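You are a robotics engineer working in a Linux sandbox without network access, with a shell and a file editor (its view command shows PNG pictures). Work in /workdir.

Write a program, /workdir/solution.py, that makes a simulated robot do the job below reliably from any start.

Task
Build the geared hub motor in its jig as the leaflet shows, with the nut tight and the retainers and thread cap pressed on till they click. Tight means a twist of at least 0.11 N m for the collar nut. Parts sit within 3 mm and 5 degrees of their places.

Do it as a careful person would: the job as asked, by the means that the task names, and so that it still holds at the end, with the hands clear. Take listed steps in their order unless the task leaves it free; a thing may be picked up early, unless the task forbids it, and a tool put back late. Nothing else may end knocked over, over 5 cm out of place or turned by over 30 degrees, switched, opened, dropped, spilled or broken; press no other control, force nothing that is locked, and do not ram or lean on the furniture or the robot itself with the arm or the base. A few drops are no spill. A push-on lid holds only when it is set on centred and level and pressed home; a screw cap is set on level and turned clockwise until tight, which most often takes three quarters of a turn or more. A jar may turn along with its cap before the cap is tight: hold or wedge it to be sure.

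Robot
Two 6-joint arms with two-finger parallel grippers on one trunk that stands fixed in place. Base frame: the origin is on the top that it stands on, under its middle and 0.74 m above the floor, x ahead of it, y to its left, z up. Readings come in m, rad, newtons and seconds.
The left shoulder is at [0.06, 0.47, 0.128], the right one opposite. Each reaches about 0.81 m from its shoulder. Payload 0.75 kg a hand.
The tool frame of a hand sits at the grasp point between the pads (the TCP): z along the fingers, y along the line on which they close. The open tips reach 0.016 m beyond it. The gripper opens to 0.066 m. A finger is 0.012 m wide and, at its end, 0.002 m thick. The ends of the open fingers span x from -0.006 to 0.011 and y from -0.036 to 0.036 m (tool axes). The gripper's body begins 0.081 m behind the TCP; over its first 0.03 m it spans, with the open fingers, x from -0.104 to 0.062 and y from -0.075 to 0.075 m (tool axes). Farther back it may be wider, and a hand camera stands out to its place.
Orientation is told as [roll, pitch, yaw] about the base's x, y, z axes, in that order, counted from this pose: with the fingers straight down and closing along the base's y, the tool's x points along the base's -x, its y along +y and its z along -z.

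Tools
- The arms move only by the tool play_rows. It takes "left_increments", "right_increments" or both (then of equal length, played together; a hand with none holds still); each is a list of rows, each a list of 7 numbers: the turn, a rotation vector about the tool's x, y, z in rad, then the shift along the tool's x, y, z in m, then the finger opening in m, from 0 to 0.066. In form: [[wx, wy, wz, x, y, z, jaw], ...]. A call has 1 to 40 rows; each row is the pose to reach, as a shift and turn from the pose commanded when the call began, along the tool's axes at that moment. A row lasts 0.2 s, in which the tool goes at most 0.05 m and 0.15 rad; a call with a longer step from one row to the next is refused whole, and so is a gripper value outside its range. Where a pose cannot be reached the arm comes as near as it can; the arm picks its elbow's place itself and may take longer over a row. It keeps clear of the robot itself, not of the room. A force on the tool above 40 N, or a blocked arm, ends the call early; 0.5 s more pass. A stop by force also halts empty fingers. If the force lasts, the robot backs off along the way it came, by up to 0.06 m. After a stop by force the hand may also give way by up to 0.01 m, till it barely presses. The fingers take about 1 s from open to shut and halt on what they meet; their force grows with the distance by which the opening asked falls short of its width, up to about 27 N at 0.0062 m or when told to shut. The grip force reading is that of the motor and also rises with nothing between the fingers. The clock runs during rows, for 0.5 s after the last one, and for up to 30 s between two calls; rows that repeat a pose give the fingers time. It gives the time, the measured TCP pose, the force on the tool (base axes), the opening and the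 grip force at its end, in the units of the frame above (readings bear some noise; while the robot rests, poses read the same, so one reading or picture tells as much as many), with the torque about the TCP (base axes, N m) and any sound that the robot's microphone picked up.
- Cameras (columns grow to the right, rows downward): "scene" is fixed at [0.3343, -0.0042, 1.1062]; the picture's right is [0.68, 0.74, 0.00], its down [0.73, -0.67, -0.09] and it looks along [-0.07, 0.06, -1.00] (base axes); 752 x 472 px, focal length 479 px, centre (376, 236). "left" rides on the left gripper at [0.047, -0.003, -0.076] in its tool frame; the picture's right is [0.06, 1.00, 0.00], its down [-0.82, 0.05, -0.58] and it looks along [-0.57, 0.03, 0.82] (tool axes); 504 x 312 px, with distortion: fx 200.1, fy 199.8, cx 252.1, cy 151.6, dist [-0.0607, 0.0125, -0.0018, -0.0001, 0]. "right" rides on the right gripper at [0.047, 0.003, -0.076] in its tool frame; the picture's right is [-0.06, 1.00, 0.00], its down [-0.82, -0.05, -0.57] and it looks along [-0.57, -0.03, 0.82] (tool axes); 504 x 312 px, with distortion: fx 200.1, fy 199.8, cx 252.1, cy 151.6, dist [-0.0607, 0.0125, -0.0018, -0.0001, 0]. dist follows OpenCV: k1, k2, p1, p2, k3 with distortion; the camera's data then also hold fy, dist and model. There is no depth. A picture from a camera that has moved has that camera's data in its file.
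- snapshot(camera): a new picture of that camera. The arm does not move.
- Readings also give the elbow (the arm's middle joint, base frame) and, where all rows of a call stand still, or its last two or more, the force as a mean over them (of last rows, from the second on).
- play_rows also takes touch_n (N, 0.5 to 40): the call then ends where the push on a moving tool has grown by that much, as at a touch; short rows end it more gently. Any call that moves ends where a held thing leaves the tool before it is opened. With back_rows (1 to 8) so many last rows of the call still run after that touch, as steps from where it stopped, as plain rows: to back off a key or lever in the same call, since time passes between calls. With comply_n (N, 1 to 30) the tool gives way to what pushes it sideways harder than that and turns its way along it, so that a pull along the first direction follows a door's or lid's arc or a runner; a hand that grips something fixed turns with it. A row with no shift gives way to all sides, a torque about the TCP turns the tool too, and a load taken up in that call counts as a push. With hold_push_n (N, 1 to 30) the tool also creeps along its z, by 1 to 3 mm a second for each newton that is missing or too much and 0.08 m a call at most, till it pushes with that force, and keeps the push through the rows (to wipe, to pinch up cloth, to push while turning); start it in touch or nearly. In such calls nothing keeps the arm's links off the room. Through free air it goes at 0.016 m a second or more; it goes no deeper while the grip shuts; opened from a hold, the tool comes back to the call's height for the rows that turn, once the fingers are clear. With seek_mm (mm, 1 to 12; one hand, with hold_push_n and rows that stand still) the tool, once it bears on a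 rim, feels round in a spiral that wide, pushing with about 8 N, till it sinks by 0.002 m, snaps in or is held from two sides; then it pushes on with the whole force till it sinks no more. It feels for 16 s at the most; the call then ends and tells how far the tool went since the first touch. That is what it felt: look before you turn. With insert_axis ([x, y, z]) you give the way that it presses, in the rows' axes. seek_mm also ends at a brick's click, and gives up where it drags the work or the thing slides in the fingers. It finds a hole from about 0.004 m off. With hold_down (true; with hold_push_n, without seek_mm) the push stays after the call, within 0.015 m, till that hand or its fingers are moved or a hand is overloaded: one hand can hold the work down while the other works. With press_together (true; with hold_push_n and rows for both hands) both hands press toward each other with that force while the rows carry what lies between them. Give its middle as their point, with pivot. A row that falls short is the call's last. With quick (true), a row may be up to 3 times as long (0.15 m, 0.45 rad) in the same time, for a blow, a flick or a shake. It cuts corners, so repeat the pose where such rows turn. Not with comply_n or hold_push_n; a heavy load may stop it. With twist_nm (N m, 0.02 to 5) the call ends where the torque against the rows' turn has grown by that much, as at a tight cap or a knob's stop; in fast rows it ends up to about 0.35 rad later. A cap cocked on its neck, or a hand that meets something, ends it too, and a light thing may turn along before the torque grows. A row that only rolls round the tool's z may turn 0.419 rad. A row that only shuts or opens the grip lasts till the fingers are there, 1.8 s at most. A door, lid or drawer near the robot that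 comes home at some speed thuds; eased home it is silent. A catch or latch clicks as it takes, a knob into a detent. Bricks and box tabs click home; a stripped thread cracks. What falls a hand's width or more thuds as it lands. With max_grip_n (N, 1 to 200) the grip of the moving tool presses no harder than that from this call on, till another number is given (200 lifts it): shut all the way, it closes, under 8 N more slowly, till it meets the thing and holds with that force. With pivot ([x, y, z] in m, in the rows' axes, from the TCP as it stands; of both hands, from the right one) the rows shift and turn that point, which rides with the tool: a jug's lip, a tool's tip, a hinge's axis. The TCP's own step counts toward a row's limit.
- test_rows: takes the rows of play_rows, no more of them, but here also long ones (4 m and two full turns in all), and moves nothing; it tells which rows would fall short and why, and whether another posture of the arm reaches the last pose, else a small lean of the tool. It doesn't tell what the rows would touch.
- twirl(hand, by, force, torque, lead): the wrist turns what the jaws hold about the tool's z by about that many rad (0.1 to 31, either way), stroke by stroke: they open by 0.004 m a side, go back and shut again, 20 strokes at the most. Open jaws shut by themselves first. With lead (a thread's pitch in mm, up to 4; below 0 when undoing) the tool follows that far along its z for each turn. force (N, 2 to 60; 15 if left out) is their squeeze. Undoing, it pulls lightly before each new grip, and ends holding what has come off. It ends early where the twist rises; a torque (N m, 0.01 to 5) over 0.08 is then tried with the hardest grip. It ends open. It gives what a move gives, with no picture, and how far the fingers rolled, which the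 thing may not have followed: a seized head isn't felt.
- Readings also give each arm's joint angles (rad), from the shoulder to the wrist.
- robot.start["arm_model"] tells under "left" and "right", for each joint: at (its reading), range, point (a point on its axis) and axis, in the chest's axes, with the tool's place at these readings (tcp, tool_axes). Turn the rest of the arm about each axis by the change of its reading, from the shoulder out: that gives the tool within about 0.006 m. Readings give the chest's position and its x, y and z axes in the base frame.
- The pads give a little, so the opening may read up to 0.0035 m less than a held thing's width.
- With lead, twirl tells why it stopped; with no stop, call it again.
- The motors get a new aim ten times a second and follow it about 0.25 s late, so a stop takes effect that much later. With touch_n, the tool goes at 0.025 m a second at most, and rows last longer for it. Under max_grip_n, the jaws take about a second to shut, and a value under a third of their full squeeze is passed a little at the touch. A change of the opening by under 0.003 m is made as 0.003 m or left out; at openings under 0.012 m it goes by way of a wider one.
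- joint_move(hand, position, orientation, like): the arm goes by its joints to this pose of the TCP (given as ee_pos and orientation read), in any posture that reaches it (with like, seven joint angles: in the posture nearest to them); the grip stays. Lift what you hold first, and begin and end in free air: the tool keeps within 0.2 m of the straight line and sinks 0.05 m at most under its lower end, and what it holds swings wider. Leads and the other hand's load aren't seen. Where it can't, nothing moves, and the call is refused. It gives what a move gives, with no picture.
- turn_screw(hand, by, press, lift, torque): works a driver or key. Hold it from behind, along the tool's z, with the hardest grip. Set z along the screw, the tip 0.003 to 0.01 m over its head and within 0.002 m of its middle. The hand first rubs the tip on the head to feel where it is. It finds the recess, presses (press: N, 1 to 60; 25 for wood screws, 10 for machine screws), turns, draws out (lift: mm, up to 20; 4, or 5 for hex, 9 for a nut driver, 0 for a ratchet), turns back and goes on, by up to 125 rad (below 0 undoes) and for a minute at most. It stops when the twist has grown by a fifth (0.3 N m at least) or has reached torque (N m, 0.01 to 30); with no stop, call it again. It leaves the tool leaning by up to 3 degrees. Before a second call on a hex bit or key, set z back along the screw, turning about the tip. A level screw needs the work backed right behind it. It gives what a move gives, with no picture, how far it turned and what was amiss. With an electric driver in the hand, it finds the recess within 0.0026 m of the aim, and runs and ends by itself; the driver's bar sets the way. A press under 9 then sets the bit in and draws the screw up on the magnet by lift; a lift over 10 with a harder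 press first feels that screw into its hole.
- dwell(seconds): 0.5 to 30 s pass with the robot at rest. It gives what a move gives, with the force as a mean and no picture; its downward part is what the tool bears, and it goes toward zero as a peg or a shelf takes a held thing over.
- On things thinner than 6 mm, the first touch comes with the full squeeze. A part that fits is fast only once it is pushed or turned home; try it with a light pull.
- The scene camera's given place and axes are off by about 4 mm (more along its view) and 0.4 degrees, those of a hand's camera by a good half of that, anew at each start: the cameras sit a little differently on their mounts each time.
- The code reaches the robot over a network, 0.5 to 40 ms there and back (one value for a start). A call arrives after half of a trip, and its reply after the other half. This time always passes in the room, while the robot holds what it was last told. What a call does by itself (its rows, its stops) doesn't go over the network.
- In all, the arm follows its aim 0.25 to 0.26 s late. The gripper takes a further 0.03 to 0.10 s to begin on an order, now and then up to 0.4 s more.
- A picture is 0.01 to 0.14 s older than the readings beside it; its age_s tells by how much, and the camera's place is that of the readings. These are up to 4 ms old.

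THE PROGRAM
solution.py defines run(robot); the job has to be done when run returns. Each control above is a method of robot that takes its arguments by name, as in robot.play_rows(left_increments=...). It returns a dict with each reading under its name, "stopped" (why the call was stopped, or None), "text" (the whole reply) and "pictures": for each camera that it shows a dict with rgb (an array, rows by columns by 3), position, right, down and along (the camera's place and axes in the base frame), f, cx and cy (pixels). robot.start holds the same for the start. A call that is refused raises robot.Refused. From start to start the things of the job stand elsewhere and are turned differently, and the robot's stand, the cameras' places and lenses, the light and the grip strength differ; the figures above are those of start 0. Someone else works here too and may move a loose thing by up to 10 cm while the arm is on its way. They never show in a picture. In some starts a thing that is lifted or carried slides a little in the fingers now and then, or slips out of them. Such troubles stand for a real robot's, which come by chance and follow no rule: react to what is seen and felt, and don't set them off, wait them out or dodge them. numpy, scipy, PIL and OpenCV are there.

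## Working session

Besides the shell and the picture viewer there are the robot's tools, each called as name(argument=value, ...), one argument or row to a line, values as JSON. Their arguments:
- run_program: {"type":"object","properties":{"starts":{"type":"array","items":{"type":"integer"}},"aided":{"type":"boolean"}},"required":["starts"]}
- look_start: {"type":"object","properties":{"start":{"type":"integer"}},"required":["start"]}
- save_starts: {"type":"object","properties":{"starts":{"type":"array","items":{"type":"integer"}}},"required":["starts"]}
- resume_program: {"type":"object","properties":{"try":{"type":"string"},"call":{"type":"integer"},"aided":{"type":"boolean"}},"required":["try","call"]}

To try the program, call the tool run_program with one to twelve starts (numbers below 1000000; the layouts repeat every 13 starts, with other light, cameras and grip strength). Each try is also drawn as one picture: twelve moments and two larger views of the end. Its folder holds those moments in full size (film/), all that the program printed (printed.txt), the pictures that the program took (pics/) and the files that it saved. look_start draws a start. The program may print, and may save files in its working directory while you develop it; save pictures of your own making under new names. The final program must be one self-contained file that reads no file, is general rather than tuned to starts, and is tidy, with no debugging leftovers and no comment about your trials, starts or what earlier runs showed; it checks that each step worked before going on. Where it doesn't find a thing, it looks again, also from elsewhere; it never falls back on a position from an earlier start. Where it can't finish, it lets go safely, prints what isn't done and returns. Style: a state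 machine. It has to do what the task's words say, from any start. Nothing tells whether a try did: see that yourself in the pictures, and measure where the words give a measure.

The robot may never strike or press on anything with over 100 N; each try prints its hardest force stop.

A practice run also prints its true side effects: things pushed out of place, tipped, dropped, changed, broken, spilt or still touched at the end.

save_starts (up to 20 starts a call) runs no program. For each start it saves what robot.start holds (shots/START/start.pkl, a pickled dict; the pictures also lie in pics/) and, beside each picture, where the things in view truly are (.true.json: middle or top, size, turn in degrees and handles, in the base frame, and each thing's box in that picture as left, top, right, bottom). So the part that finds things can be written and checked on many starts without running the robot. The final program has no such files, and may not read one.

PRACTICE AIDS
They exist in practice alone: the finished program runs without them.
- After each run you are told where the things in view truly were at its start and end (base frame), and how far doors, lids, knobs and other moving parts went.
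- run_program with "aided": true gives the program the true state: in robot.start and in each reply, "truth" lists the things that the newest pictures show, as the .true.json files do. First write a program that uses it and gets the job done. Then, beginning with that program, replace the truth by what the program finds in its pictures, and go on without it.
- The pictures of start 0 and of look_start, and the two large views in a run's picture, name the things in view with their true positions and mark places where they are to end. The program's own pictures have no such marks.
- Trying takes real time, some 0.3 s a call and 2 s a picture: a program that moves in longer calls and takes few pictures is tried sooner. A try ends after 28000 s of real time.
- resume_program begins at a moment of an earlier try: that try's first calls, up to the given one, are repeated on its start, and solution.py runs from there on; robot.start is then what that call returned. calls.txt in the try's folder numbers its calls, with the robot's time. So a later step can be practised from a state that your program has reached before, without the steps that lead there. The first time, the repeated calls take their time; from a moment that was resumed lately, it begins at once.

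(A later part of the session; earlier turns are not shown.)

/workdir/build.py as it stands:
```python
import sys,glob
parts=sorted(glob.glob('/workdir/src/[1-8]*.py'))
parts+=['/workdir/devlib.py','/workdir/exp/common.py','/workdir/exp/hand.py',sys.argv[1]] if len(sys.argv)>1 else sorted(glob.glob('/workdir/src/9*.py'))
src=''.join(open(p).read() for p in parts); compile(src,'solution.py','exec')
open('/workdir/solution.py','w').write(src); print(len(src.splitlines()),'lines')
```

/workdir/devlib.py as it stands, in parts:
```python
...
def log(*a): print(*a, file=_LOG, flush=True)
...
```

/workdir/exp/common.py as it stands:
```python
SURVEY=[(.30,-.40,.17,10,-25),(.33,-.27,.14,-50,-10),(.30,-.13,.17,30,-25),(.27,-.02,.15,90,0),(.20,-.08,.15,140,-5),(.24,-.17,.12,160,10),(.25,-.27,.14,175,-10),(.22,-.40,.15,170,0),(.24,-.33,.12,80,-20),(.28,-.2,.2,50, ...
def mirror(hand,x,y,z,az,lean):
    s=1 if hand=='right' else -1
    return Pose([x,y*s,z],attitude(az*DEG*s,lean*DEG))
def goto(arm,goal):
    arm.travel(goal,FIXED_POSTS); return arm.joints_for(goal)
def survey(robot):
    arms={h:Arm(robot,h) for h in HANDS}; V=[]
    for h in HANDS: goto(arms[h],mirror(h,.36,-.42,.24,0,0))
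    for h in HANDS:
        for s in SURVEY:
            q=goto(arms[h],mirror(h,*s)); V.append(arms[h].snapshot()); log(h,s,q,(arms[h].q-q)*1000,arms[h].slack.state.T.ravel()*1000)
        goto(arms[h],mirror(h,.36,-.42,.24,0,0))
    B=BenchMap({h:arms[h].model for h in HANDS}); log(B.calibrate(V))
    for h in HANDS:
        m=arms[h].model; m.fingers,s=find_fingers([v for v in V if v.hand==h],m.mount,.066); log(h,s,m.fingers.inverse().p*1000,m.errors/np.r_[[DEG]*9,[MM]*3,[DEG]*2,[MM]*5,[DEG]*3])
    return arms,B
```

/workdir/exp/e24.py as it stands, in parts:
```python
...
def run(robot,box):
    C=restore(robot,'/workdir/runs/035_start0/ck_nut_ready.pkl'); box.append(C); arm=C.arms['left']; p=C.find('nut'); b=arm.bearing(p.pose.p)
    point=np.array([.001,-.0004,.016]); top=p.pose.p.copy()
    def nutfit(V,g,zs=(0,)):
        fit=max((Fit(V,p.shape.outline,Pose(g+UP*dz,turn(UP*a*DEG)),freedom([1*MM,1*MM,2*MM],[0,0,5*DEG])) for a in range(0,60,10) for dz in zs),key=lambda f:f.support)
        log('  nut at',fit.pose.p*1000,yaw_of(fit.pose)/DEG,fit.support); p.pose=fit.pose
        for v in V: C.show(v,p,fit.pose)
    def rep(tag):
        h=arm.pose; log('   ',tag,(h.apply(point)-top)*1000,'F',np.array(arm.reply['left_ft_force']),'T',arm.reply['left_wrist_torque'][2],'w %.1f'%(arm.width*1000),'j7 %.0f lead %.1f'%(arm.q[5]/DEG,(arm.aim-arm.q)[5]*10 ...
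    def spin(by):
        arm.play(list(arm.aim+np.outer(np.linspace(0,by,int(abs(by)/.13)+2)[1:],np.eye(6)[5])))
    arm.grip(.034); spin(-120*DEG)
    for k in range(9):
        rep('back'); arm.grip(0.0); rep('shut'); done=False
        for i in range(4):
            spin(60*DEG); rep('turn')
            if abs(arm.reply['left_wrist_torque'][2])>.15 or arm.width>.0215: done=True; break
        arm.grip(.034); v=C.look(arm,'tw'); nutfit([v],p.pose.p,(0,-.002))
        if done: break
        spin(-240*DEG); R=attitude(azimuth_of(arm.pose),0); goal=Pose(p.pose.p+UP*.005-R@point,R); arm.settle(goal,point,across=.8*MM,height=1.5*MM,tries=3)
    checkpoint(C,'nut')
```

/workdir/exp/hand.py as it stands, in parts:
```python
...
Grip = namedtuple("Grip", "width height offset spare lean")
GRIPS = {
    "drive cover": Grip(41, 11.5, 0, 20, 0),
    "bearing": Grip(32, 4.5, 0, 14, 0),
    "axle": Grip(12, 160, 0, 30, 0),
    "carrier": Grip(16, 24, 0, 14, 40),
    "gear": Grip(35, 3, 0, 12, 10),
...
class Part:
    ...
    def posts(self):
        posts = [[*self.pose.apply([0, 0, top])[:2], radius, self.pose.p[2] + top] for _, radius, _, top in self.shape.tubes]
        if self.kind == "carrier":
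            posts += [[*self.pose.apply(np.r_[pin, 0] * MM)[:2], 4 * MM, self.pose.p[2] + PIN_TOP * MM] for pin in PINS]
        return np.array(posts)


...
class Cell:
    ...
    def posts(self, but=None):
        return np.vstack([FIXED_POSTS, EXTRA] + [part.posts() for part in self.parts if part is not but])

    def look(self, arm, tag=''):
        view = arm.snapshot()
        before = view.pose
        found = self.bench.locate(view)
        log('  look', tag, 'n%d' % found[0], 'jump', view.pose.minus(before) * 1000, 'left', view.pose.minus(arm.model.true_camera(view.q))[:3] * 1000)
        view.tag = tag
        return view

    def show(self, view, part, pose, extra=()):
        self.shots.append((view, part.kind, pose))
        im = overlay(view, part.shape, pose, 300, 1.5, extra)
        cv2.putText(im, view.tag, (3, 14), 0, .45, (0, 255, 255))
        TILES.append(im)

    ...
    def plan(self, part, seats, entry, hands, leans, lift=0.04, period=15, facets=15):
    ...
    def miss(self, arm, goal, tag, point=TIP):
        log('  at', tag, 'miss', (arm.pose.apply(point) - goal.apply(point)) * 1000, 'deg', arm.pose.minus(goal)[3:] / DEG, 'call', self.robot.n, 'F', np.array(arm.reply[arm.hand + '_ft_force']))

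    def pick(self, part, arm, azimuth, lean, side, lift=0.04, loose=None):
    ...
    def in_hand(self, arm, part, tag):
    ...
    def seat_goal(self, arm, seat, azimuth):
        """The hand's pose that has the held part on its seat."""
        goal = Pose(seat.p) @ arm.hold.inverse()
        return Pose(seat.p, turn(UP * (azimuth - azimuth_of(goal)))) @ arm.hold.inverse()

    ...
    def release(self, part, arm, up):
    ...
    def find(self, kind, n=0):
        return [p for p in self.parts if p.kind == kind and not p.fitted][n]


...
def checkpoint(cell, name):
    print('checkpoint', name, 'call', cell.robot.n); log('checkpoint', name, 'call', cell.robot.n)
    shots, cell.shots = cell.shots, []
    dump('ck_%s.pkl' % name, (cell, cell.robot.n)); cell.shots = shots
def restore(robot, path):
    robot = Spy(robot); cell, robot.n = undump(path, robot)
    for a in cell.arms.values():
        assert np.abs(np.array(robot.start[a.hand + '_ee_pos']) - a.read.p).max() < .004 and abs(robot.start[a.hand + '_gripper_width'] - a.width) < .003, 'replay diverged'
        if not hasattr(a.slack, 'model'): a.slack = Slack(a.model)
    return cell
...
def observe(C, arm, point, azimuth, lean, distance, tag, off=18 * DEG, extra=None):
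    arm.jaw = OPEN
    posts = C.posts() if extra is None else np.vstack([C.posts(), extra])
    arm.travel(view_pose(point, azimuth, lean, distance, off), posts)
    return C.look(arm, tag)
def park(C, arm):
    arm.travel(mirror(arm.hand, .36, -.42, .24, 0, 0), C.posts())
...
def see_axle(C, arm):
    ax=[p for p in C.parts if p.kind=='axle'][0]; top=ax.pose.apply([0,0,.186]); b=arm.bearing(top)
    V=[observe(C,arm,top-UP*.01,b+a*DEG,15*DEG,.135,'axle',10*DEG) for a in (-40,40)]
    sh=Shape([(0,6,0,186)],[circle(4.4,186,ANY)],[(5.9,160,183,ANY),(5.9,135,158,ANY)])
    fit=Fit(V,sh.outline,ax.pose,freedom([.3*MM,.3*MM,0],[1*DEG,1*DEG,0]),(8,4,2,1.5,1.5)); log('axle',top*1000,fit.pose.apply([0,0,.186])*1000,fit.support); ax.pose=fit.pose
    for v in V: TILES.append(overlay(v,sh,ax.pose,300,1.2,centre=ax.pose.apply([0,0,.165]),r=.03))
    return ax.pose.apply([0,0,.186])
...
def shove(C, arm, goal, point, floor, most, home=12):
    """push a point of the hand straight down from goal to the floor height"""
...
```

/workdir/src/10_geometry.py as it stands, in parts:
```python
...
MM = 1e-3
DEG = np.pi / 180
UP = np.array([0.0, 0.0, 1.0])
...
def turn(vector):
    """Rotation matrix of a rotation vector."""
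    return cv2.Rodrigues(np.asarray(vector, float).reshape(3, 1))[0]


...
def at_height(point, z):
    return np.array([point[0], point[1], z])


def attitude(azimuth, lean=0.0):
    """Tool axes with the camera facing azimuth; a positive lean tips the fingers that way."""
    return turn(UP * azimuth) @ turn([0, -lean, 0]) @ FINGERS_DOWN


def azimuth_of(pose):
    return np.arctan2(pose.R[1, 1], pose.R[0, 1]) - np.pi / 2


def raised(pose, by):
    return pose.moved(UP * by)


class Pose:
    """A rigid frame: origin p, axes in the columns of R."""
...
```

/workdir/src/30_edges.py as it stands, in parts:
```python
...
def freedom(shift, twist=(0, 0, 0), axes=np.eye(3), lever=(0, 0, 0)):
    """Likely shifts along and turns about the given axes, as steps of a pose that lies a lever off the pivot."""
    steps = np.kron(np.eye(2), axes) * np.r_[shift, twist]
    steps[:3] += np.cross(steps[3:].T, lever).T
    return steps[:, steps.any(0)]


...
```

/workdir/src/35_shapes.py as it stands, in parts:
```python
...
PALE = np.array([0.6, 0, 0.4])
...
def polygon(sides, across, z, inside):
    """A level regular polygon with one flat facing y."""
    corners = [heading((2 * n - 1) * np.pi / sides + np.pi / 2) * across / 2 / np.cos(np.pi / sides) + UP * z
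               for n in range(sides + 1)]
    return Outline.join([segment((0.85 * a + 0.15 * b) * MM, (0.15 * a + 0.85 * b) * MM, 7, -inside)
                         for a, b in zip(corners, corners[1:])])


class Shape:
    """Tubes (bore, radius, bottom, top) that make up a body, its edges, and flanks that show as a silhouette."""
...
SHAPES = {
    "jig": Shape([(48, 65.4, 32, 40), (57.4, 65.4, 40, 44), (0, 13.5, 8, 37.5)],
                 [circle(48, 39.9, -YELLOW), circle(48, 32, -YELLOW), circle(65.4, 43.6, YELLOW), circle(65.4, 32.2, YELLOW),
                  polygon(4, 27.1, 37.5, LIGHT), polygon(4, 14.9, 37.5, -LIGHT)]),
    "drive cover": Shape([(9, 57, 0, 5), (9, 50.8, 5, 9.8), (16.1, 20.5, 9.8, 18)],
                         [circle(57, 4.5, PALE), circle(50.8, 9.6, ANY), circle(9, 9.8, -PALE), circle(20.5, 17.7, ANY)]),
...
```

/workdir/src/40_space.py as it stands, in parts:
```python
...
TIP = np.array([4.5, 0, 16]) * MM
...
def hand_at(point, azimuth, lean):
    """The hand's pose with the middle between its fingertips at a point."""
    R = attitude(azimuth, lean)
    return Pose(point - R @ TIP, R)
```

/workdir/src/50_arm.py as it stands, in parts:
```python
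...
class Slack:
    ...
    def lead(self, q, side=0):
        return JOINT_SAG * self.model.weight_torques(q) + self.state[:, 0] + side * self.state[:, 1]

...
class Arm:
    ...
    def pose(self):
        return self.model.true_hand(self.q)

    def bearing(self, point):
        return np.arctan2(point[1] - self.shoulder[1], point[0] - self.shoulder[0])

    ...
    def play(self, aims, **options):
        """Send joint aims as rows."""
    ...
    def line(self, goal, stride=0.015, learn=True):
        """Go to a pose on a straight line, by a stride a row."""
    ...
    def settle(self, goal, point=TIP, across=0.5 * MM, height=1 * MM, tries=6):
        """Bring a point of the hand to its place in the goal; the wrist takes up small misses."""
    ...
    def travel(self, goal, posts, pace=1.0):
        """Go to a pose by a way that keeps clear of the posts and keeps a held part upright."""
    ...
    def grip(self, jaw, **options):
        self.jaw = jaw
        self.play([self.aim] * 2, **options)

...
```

resume_program(
  try="035_start0",
  call=744,
)

```text
start 0: the program ran to its end; ended at 1008 s after 5 calls; force stops 0; side effects: gm nut is still touched; picture: runs/036_start0/film.png
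truly, at the start (base frame, m): drive cover middle [0.31, -0.119, 0.009], turned 90.0 degrees; sealed bearing middle [0.157, -0.111, 0.005], turned 121.0 degrees; long axle middle [0.065, -0.235, 0.101], turned 90.0 degrees; planet carrier middle [0.295, -0.278, 0.019], turned 61.0 degrees; planet gear middle [0.158, -0.186, 0.006], turned 77.0 degrees; planet gear middle [0.198, -0.254, 0.006], turned 71.0 degrees; planet gear middle [0.101, -0.345, 0.006], turned 58.0 degrees; rotor bell middle [0.065, -0.15, 0.034], turned 90.0 degrees; small stator middle [0.3, 0.19, 0.019], turned 85.0 degrees; hub shell middle [0.013, 0.153, 0.046], turned 70.0 degrees; top cover middle [0.309, 0.307, 0.008], turned 93.0 degrees; sealed bearing middle [0.178, 0.17, 0.005], turned 122.0 degrees; dust seal middle [0.206, 0.344, 0.005], turned 107.0 degrees; brass spacer middle [0.208, 0.233, 0.007], turned 60.0 degrees; thick washer middle [0.2, 0.425, 0.016], turned 90.0 degrees; gear retainer middle [0.272, 0.124, 0.005], turned 80.0 degrees
truly, at the end (base frame, m): long axle middle [0.17, 0.037, 0.105], turned 107.0 degrees; hub shell middle [0.17, 0.037, 0.091], turned 72.0 degrees; top cover middle [0.17, 0.036, 0.142], turned 51.0 degrees; dust seal middle [0.17, 0.035, 0.154], turned 95.0 degrees; thick washer middle [0.17, 0.034, 0.175], turned 130.0 degrees; collar nut middle [0.17, 0.034, 0.191], turned 45.0 degrees; thread cap middle [0.233, 0.479, 0.007], turned 112.0 degrees; leaflet middle [-0.194, 0.021, 0.133], turned 90.0 degrees
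Traceback (most recent call last):
  File "solution.py", line 1249, in run
    try: body(robot, box)
         ~~~~^^^^^^^^^^^^
  File "solution.py", line 1424, in run
    spin(60*DEG); rep('turn')
    ~~~~^^^^^^^^
  File "solution.py", line 1419, in spin
    arm.play(list(arm.aim+np.outer(np.linspace(0,by,int(abs(by)/.13)+2)[1:],np.eye(6)[5])))
    ~~~~~~~~^^^^^^^^^^^^^^^^^^^^^^^^^^^^^^^^^^^^^^^^^^^^^^^^^^^^^^^^^^^^^^^^^^^^^^^^^^^^^^^
  File "solution.py", line 867, in play
    raise Setback(f"the {self.hand} arm was stopped: {self.reply['stopped']}")
<run_path>.Setback: the left arm was stopped: stopped in row 7 (left hand): the held thing left the tool; the commanded pose is now the measured one

calls 749
```

```bash
cd /workdir; grep -v "look " runs/036_start0/log.txt | cut -c1-300 | head -12; tail -8 runs/036_start0/calls.txt | cut -c1-250
```

```text
    back [-0.19  0.17  3.49] F [ 0.8  1.6 -1.7] T -0.01 w 34.0 j7 -131 lead 31.0
    shut [-0.88  0.17  3.49] F [-0.6  1.1  1. ] T 0.05 w 20.2 j7 -131 lead 32.4
    turn [7.36 2.15 3.52] F [2.6 2.1 0.4] T -0.03 w 19.8 j7 -72 lead 47.7
  SAYS ['stopped in row 7 (left hand): the held thing left the tool; the commanded pose is now the measured one'] ['stopped', 'text', 'stopped in row 7 (left hand)', 'pictures']
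Traceback (most recent call last):
  File "solution.py", line 1249, in run
    try: body(robot, box)
         ~~~~^^^^^^^^^^^^
  File "solution.py", line 1424, in run
    spin(60*DEG); rep('turn')
    ~~~~^^^^^^^^
  File "solution.py", line 1419, in spin
742 996.2 s play_rows
743 997.0 s play_rows
744 997.7 s play_rows
745 998.6 s play_rows
746 1002.5 s play_rows
747 1003.7 s play_rows
748 1006.0 s play_rows
749 1008.2 s play_rows
```

View /workdir/runs/036_start0/film.png

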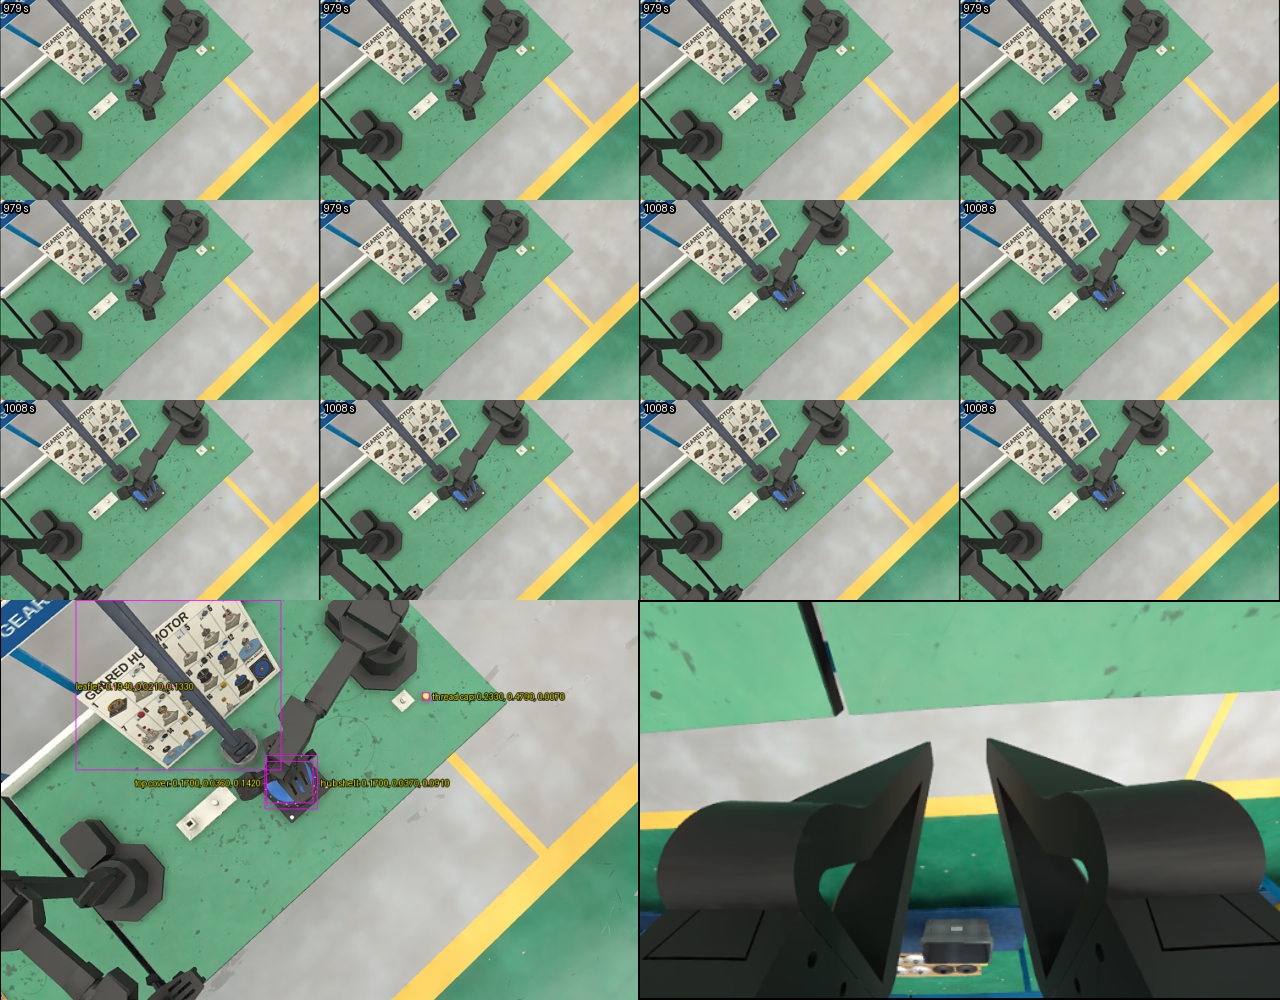

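```bash
cd /workdir
sed -i 's/np.eye(6)\[5\])))/-np.eye(6)[5])))/' exp/e24.py; python build.py exp/e24.py
```

```text
1429 lines
```

resume_program(
  try="035_start0",
  call=744,
)

```text
start 0: the program ran to its end; ended at 1028 s after 16 calls; force stops 0; side effects: none; picture: runs/037_start0/film.png
truly, at the start (base frame, m): drive cover middle [0.31, -0.119, 0.009], turned 90.0 degrees; sealed bearing middle [0.157, -0.111, 0.005], turned 121.0 degrees; long axle middle [0.065, -0.235, 0.101], turned 90.0 degrees; planet carrier middle [0.295, -0.278, 0.019], turned 61.0 degrees; planet gear middle [0.158, -0.186, 0.006], turned 77.0 degrees; planet gear middle [0.198, -0.254, 0.006], turned 71.0 degrees; planet gear middle [0.101, -0.345, 0.006], turned 58.0 degrees; rotor bell middle [0.065, -0.15, 0.034], turned 90.0 degrees; small stator middle [0.3, 0.19, 0.019], turned 85.0 degrees; hub shell middle [0.013, 0.153, 0.046], turned 70.0 degrees; top cover middle [0.309, 0.307, 0.008], turned 93.0 degrees; sealed bearing middle [0.178, 0.17, 0.005], turned 122.0 degrees; dust seal middle [0.206, 0.344, 0.005], turned 107.0 degrees; brass spacer middle [0.208, 0.233, 0.007], turned 60.0 degrees; thick washer middle [0.2, 0.425, 0.016], turned 90.0 degrees; gear retainer middle [0.272, 0.124, 0.005], turned 80.0 degrees
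truly, at the end (base frame, m): long axle middle [0.169, 0.041, 0.105], turned 89.0 degrees; hub shell middle [0.169, 0.041, 0.091], turned 72.0 degrees; top cover middle [0.169, 0.041, 0.141], turned 52.0 degrees; dust seal middle [0.169, 0.041, 0.154], turned 77.0 degrees; thick washer middle [0.168, 0.042, 0.174], turned 111.0 degrees; collar nut middle [0.168, 0.041, 0.19], turned 152.0 degrees; thread cap middle [0.233, 0.479, 0.007], turned 112.0 degrees; leaflet middle [-0.194, 0.021, 0.133], turned 90.0 degrees
checkpoint nut call 760
calls 760
```

```bash
cd /workdir; grep -v "look " runs/037_start0/log.txt | cut -c1-300 | head -32
```

```text
    back [-1.18  0.04  3.69] F [ 0.5  2.2 -1.8] T -0.01 w 34.0 j7 109 lead 40.6
    shut [-1.08  0.04  3.79] F [ 0.6  0.4 -0.1] T 0.03 w 20.2 j7 109 lead 39.8
    turn [-0.07  0.46  3.79] F [ 1.  -2.3 -0.2] T 0.04 w 20.2 j7 49 lead 30.1
    turn [0.77 0.49 3.6 ] F [ 1.  -1.  -1.3] T 0.04 w 20.2 j7 -11 lead 29.1
    turn [ 1.88 -0.33  3.57] F [ 2.1 -5.   3.2] T 0.02 w 20.2 j7 -71 lead 32.8
    turn [ 1.54 -0.47  3.38] F [ 0.7 -2.9  0.1] T 0.04 w 20.2 j7 -131 lead 29.9
  nut at [165.05  39.99 179.77] 31.16363066672382 0.6184224688817584
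    back [-0.88  0.21  0.03] F [-0.7 -1.1  1.3] T 0.01 w 34.0 j7 109 lead 36.0
    shut [-0.79  0.01 -1.65] F [ 0.2 -0.5  1.1] T -0.03 w 23.9 j7 109 lead 36.0
    turn [-0.01  1.18 -1.62] F [0.1 3.5 0.6] T 0.05 w 23.9 j7 49 lead 32.5
  nut at [167.82  39.85 179.94] 30.96558035441446 0.6871009059683987
checkpoint nut call 760
```

```bash
cd /workdir; python - <<'E'
s=open('exp/e24.py').read()
a=s.index("    arm.grip(.034); spin(-120*DEG)")
s=s[:a]+"""    arm.grip(.034); spin(-120*DEG); turns=0
    for k in range(14):
        R=attitude(azimuth_of(arm.pose),0); goal=Pose(at_height(top+[.001,-.0005,0],max(.1768,.1836-turns*.001)+.0055)-R@point,R); arm.settle(goal,point,across=1*MM,height=1.2*MM,tries=3)
        rep('back'); arm.grip(0.0); rep('shut'); done=False
        if k==5: checkpoint(C,'nut_mid')
        for i in range(2 if k<5 else 8):
            by=120 if k<5 else 30; spin(by*DEG); rep('turn'); turns+=by/360
            if abs(arm.reply['left_wrist_torque'][2])>.16 or arm.width>.0215: done=True; break
        arm.grip(.034); v=C.look(arm,'tw'); log(turns); nutfit([v],at_height(top,.1836-turns*.001))
        if done: break
        spin(-240*DEG)
    checkpoint(C,'nut')
"""
s=s.replace("freedom([1*MM,1*MM,2*MM]","freedom([1*MM,1*MM,1*MM]")
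open('exp/e24.py','w').write(s)
E
python build.py exp/e24.py
```

```text
1431 lines
```

resume_program(
  try="035_start0",
  call=744,
)

```text
start 0: the program ran to its end; ended at 1196 s after 101 calls; force stops 0; side effects: none; picture: runs/038_start0/film.png
truly, at the start (base frame, m): drive cover middle [0.31, -0.119, 0.009], turned 90.0 degrees; sealed bearing middle [0.157, -0.111, 0.005], turned 121.0 degrees; long axle middle [0.065, -0.235, 0.101], turned 90.0 degrees; planet carrier middle [0.295, -0.278, 0.019], turned 61.0 degrees; planet gear middle [0.158, -0.186, 0.006], turned 77.0 degrees; planet gear middle [0.198, -0.254, 0.006], turned 71.0 degrees; planet gear middle [0.101, -0.345, 0.006], turned 58.0 degrees; rotor bell middle [0.065, -0.15, 0.034], turned 90.0 degrees; small stator middle [0.3, 0.19, 0.019], turned 85.0 degrees; hub shell middle [0.013, 0.153, 0.046], turned 70.0 degrees; top cover middle [0.309, 0.307, 0.008], turned 93.0 degrees; sealed bearing middle [0.178, 0.17, 0.005], turned 122.0 degrees; dust seal middle [0.206, 0.344, 0.005], turned 107.0 degrees; brass spacer middle [0.208, 0.233, 0.007], turned 60.0 degrees; thick washer middle [0.2, 0.425, 0.016], turned 90.0 degrees; gear retainer middle [0.272, 0.124, 0.005], turned 80.0 degrees
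truly, at the end (base frame, m): long axle middle [0.17, 0.041, 0.105], turned 71.0 degrees; hub shell middle [0.169, 0.041, 0.091], turned 72.0 degrees; top cover middle [0.17, 0.041, 0.141], turned 52.0 degrees; dust seal middle [0.17, 0.041, 0.154], turned 59.0 degrees; thick washer middle [0.17, 0.041, 0.174], turned 93.0 degrees; collar nut middle [0.17, 0.041, 0.183], turned 69.0 degrees; thread cap middle [0.233, 0.479, 0.007], turned 112.0 degrees; leaflet middle [-0.194, 0.021, 0.133], turned 90.0 degrees
checkpoint nut_mid call 790
checkpoint nut call 845
calls 845
```

```bash
cd /workdir; grep -v "look " runs/038_start0/log.txt | cut -c1-110 | awk 'NR<12 || NR>62 || /nut at|^[0-9]/'
```

```text
    back [ 1.79 -1.13  4.09] F [-1.6  4.3 -2.5] T -0.04 w 34.0 j7 108 lead 42.0
    shut [ 1.92 -1.12  4.19] F [-0.5  3.1 -0.1] T 0.0 w 20.2 j7 108 lead 41.4
    turn [ 2.02 -1.71  3.78] F [0.3 1.3 0.4] T 0.04 w 20.2 j7 -11 lead 27.6
    turn [ 0.46 -1.89  3.29] F [-1.   4.3  0.7] T 0.01 w 20.2 j7 -131 lead 33.3
0.6666666666666666
  nut at [165.41  40.18 183.02] 18.916522073327407 0.2711396192116712
    back [ 0.61 -1.35  5.18] F [-0.1  0.8 -0.5] T -0.03 w 34.0 j7 108 lead 37.3
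    shut [ 1.33 -0.96  5.38] F [-1.1  0.4 -0.3] T -0.01 w 20.2 j7 108 lead 39.4
    turn [ 1.72 -1.24  5.09] F [-0.9  2.2 -2.9] T 0.05 w 20.0 j7 -11 lead 26.9
    turn [ 2.08 -1.5   4.49] F [-0.9  0.1 -0.8] T 0.04 w 20.0 j7 -132 lead 32.6
1.3333333333333333
  nut at [166.63  39.5  181.65] 50.081496260227894 0.3060306145400597
1.9999999999999998
  nut at [166.79  39.74 180.34] 31.472832804820417 0.36904761904761907
2.6666666666666665
  nut at [166.39  39.18 180.52] 22.660978329453783 0.35714285714285715
3.3333333333333335
  nut at [165.36  39.65 179.92] 28.05223024080957 0.2735880372385499
4.000000000000001
  nut at [166.29  40.4  179.26] 32.68894188771742 0.2985101043862641
4.666666666666665
  nut at [166.34  40.67 178.56] 37.72203108386179 0.25823904370504713
    turn [ 1.99 -0.18 -0.25] F [-0.4 -0.3 -1.3] T 0.05 w 20.2 j7 -73 lead 34.6
    turn [ 1.74 -0.35 -0.35] F [ 0.2 -0.9 -0.8] T 0.02 w 20.2 j7 -102 lead 28.0
    turn [ 1.71 -0.12 -0.34] F [-0.5  0.7 -0.3] T 0.02 w 20.2 j7 -132 lead 31.7
5.3333333333333295
  nut at [165.9   39.85 177.96] 28.827747071814244 0.2776517111157614
    back [ 1.94 -0.3  -0.06] F [-0.1  1.8 -1.2] T -0.01 w 34.0 j7 107 lead 37.4
    shut [ 1.84 -0.1  -0.06] F [ 0.2  0.2 -0.2] T -0.01 w 20.2 j7 107 lead 37.3
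    turn [ 1.96 -0.11 -0.05] F [-0.5  2.3  0.2] T 0.0 w 20.2 j7 78 lead 29.4
    turn [ 1.98 -0.14 -0.15] F [-1.6  2.8 -0.5] T 0.02 w 20.2 j7 48 lead 28.0
    turn [ 1.96 -0.26 -0.24] F [ 0.6 -0.3 -2.1] T 0.07 w 20.2 j7 18 lead 27.6
    turn [ 1.87 -0.19 -0.25] F [ 0.3 -0.3 -0.3] T 0.05 w 20.2 j7 -12 lead 31.8
    turn [ 1.82 -0.64 -0.35] F [ 1.  -2.4  0. ] T 0.01 w 20.2 j7 -42 lead 30.5
    turn [ 1.6  -0.22 -0.35] F [-0.7  0.8  0.1] T 0.05 w 20.2 j7 -72 lead 26.0
    turn [ 1.67 -0.51 -0.45] F [ 1.1 -1.   0.3] T 0.02 w 20.2 j7 -102 lead 28.6
    turn [ 1.73 -0.5  -0.56] F [-0.6  0.2  1.1] T 0.12 w 20.2 j7 -132 lead 19.7
5.999999999999994
  nut at [165.78  40.12 177.68] 30.497572115390703 0.27380952380952384
    back [ 1.64 -0.99 -0.59] F [ 1.7 -5.6  1.2] T 0.0 w 34.0 j7 107 lead 35.0
    shut [ 1.67 -0.91 -0.4 ] F [ 1.8 -5.2  0.4] T 0.04 w 20.2 j7 107 lead 32.3
    turn [ 1.09 -0.8  -0.19] F [ 0.7 -5.2  0.6] T 0.31 w 20.9 j7 79 lead -4.0
6.083333333333327
  nut at [166.78  40.43 176.82] 12.272224548966042 0.3973410349043589
checkpoint nut call 845
```

View /workdir/runs/038_start0/tiles.png

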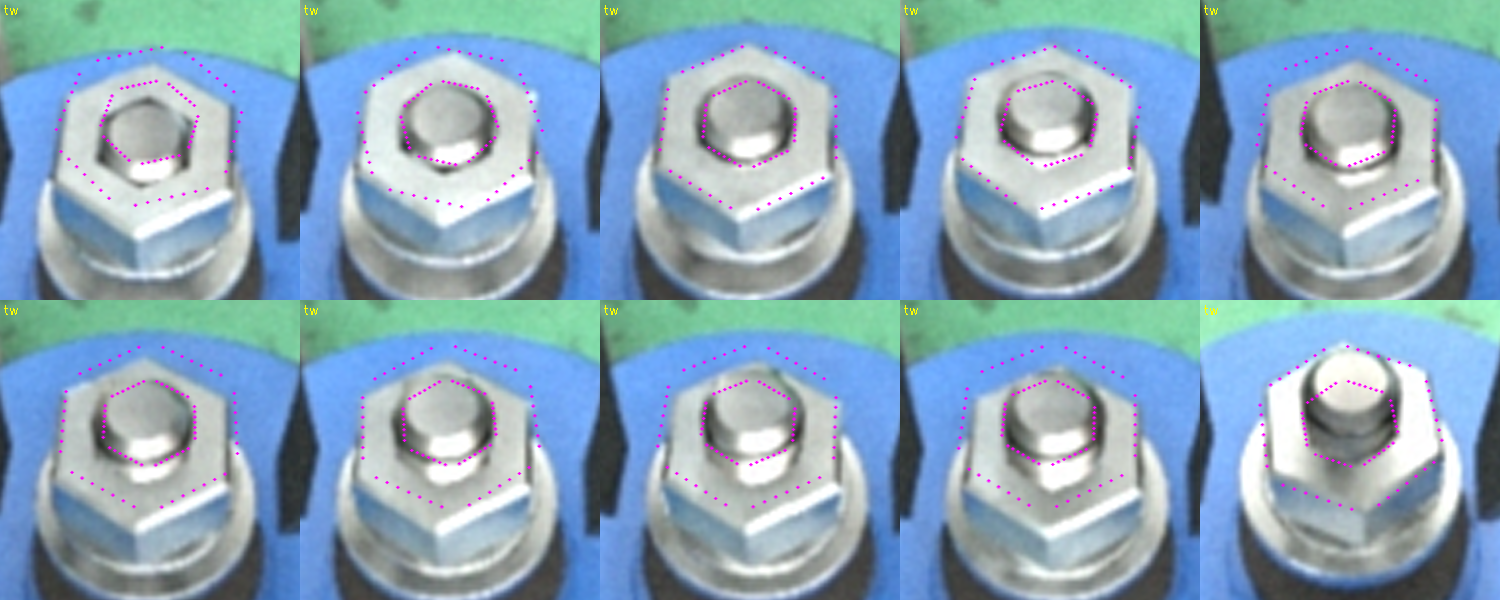

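```bash
cd /workdir
cat > exp/e25.py <<'E'
SHAPES['nut']=Shape([(5.5,10.5,0,14)],[polygon(6,20.6,14,PALE),polygon(6,10.8,14,-PALE)])
@guarded
def run(robot,box):
    C=restore(robot,'/workdir/runs/038_start0/ck_nut.pkl'); box.append(C); arm=C.arms['left']; n=C.find('nut'); n.fitted=True
    arm.line(raised(arm.pose,.04)); GRIPS['cap']=Grip(18,3,0,14,0); p=C.find('cap')
    top=see_axle(C,arm)
    b=arm.bearing(top)
    for a,l in ((-30,55),): v=observe(C,arm,top-UP*.01,b+a*DEG,l*DEG,.115,'side',10*DEG); C.show(v,n,Pose(at_height(top,.1765),n.pose.R))
    arm,lean,side,a1,a2=C.plan(p,Pose(at_height(top,.190)),.198,['left'],[0,-10,-20,-30],lift=.04)
    C.pick(p,arm,a1,lean,side,lift=.04)
    arm.travel(C.seat_goal(arm,Pose(top+UP*.02),a2),C.posts(p),.7); C.in_hand(arm,p,'hover'); goal=C.seat_goal(arm,Pose(top),a2); A=turn(UP*a2)
    def rep(tag):
        h=arm.pose@arm.hold; log('   ',tag,(h.p-top)@A*1000,'tilt',h.R[:,2]@A[:,:2]/DEG,'F',np.array(arm.reply['left_ft_force'])@A,'w %.1f'%(arm.width*1000))
    arm.line(raised(goal,.012),.012); rep('12'); arm.line(raised(goal,.006),.003); rep('6')
    arm.settle(raised(goal,.003),arm.hold.p,across=.5*MM,height=2*MM); rep('settled')
    for h in np.arange(-.002,-.015,-.002):
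        arm.line(raised(goal,h),.002,learn=False); rep('%.0f'%(h*1000))
        if (arm.pose@arm.hold).p[2]-top[2]-h>2.5*MM: break
    p.pose=arm.pose@arm.hold; C.in_hand(arm,p,'in'); arm.play([arm.q+arm.slack.lead(arm.q)]); C.release(p,arm,.025); checkpoint(C,'cap_on')
    g=hand_at(at_height(top,p.pose.p[2]+.014+.005),b,0); arm.line(raised(g,.006),.006); arm.grip(.004); arm.settle(g,across=.7*MM,height=2*MM); C.miss(arm,g,'ready')
    arm.line(raised(g,-5*MM),.003,learn=False)
    z,heard=shove(C,arm,g,TIP,.200,28,home=28); arm.line(raised(g,.02),.01,learn=False)
    v=observe(C,arm,top-UP*.01,b-30*DEG,55*DEG,.115,'side',10*DEG); C.show(v,p,Pose(at_height(top,z-.014)))
    park(C,arm); checkpoint(C,'cap')
E
python build.py exp/e25.py
```

```text
1430 lines
```

resume_program(
  try="038_start0",
  call=845,
)

```text
start 0: the program ran to its end; ended at 1276 s after 54 calls; force stops 0; side effects: none; picture: runs/039_start0/film.png
truly, at the start (base frame, m): drive cover middle [0.31, -0.119, 0.009], turned 90.0 degrees; sealed bearing middle [0.157, -0.111, 0.005], turned 121.0 degrees; long axle middle [0.065, -0.235, 0.101], turned 90.0 degrees; planet carrier middle [0.295, -0.278, 0.019], turned 61.0 degrees; planet gear middle [0.158, -0.186, 0.006], turned 77.0 degrees; planet gear middle [0.198, -0.254, 0.006], turned 71.0 degrees; planet gear middle [0.101, -0.345, 0.006], turned 58.0 degrees; rotor bell middle [0.065, -0.15, 0.034], turned 90.0 degrees; small stator middle [0.3, 0.19, 0.019], turned 85.0 degrees; hub shell middle [0.013, 0.153, 0.046], turned 70.0 degrees; top cover middle [0.309, 0.307, 0.008], turned 93.0 degrees; sealed bearing middle [0.178, 0.17, 0.005], turned 122.0 degrees; dust seal middle [0.206, 0.344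, 0.005], turned 107.0 degrees; brass spacer middle [0.208, 0.233, 0.007], turned 60.0 degrees; thick washer middle [0.2, 0.425, 0.016], turned 90.0 degrees; gear retainer middle [0.272, 0.124, 0.005], turned 80.0 degrees
truly, at the end (base frame, m): hub shell middle [0.169, 0.041, 0.091], turned 72.0 degrees; top cover middle [0.17, 0.041, 0.141], turned 52.0 degrees; dust seal middle [0.17, 0.042, 0.154], turned 62.0 degrees; brass spacer middle [0.17, 0.042, 0.165], turned 29.0 degrees; thick washer middle [0.17, 0.042, 0.174], turned 96.0 degrees; collar nut middle [0.17, 0.042, 0.183], turned 72.0 degrees; thread cap middle [0.17, 0.042, 0.197], turned 32.0 degrees
checkpoint cap_on call 878
checkpoint cap call 899
calls 899
```

```bash
cd /workdir; grep -v "look " runs/039_start0/log.txt | cut -c1-130 | head -60
```

```text
axle [168.41  39.07 198.  ] [168.55  40.03 198.  ] 0.368036814625301
plan cap left lean 0 side 1 take 0 put 285 merits 2.13 2.49 0.2 s
  fit [ 0.66 -1.04  0.    0.    0.    0.  ] support 0.72 87
  at above miss [-2.69 -5.75  3.4 ] deg [-0.62 -0.07 -0.86] call 855 F [0.2 0.  1.5]
  at above miss [-0.   -0.96  0.71] deg [-0.15 -0.47 -0.32] call 857 F [ 1.   0.  -1.9]
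  at grasp miss [-2.32 -0.75  3.19] deg [-0.1  -0.58 -0.27] call 858 F [ 0.5 -0.7  1.6]
  at grasp miss [ 0.26 -0.    0.74] deg [-0.1  -0.87 -0.37] call 860 F [ 1.7 -0.3 -1.2]
  at shut miss [ 0.28 -0.77  1.03] deg [-0.08 -0.98 -0.37] call 861 F [ 2.9  0.3 -0.5]
  width 16.7 force 27.6
  fit [ 0.07 -1.04  0.    0.    0.    0.  ] support 0.60 43
  hold [ 4.51 -0.22 19.93]
  in hand [-0.94  0.04  0.23] [-0.11 -4.4   0.  ] support 0.72 41 width 16.7
  in hand [-0.15  0.12  0.31] [ 0.    0.06 -0.02] support 0.79 41 width 16.7
    12 [ 3.    1.53 16.08] tilt [-1.34  0.18] F [ 7.27 -0.29  2.9 ] w 16.7
    6 [-0.39  2.35  3.74] tilt [-0.   -0.47] F [1.15 0.42 2.2 ] w 16.7
    settled [-0.16 -0.1   2.83] tilt [-0.07 -0.07] F [4.93 0.23 2.1 ] w 16.7
    -2 [-0.1   0.26 -2.96] tilt [-0.02  0.05] F [ 6.92 -1.23  3.6 ] w 16.7
    -4 [-0.24  0.08 -6.36] tilt [ 0.1  -0.18] F [ 6.6  -0.11  2.9 ] w 16.7
    -6 [-0.28  0.42 -3.03] tilt [-0.54  0.15] F [ 6.64 -0.33  0.7 ] w 16.7
  in hand [-0.11 -0.04  0.42] [0.32 0.67 0.02] support 0.89 41 width 16.7
  lies at [168.39  39.99 191.7 ] tilt [-1.24  3.66] support 0.82 85
checkpoint cap_on call 878
  at ready miss [ 0.1  -0.75 -0.54] deg [-0.58 -0.14  0.08] call 886 F [ 0.3 -2.5  0.5]
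   shove f 4 z 205.5 xy [0.35 0.95] deg [0.02 0.04 0.03] F [ 1.7 -6.8  3.4] None
   shove f 8 z 205.6 xy [-0.05  1.65] deg [0.02 0.04 0.03] F [ 1.5 -6.7  6.7] None
   shove f 12 z 205.5 xy [-0.16  1.88] deg [0.13 0.07 0.03] F [ 1.6 -4.4  7.4] None
   shove f 16 z 205.5 xy [-0.26  1.98] deg [0.13 0.07 0.03] F [ 1.7 -3.8 11.2] None
   shove f 20 z 205.4 xy [-0.41  1.96] deg [ 0.07 -0.13  0.15] F [ 0.2 -2.1 12.8] None
   shove f 24 z 205.3 xy [-0.49  2.1 ] deg [ 0.19 -0.15 -0.13] F [ 1.4 -1.1 17.6] None
  SAYS ['heard: snap'] ['stopped', 'text', 'heard', 'pictures']
   shove f 28 z 204.3 xy [-0.59  2.04] deg [ 0.3  -0.11 -0.13] F [-0.3  1.7 19.1] snap
  at eased miss [-0.3   2.24 -6.32] deg [ 0.31 -0.12 -0.02] call 895 F [ 1.6 -3.9  2.8]
checkpoint cap call 899
```

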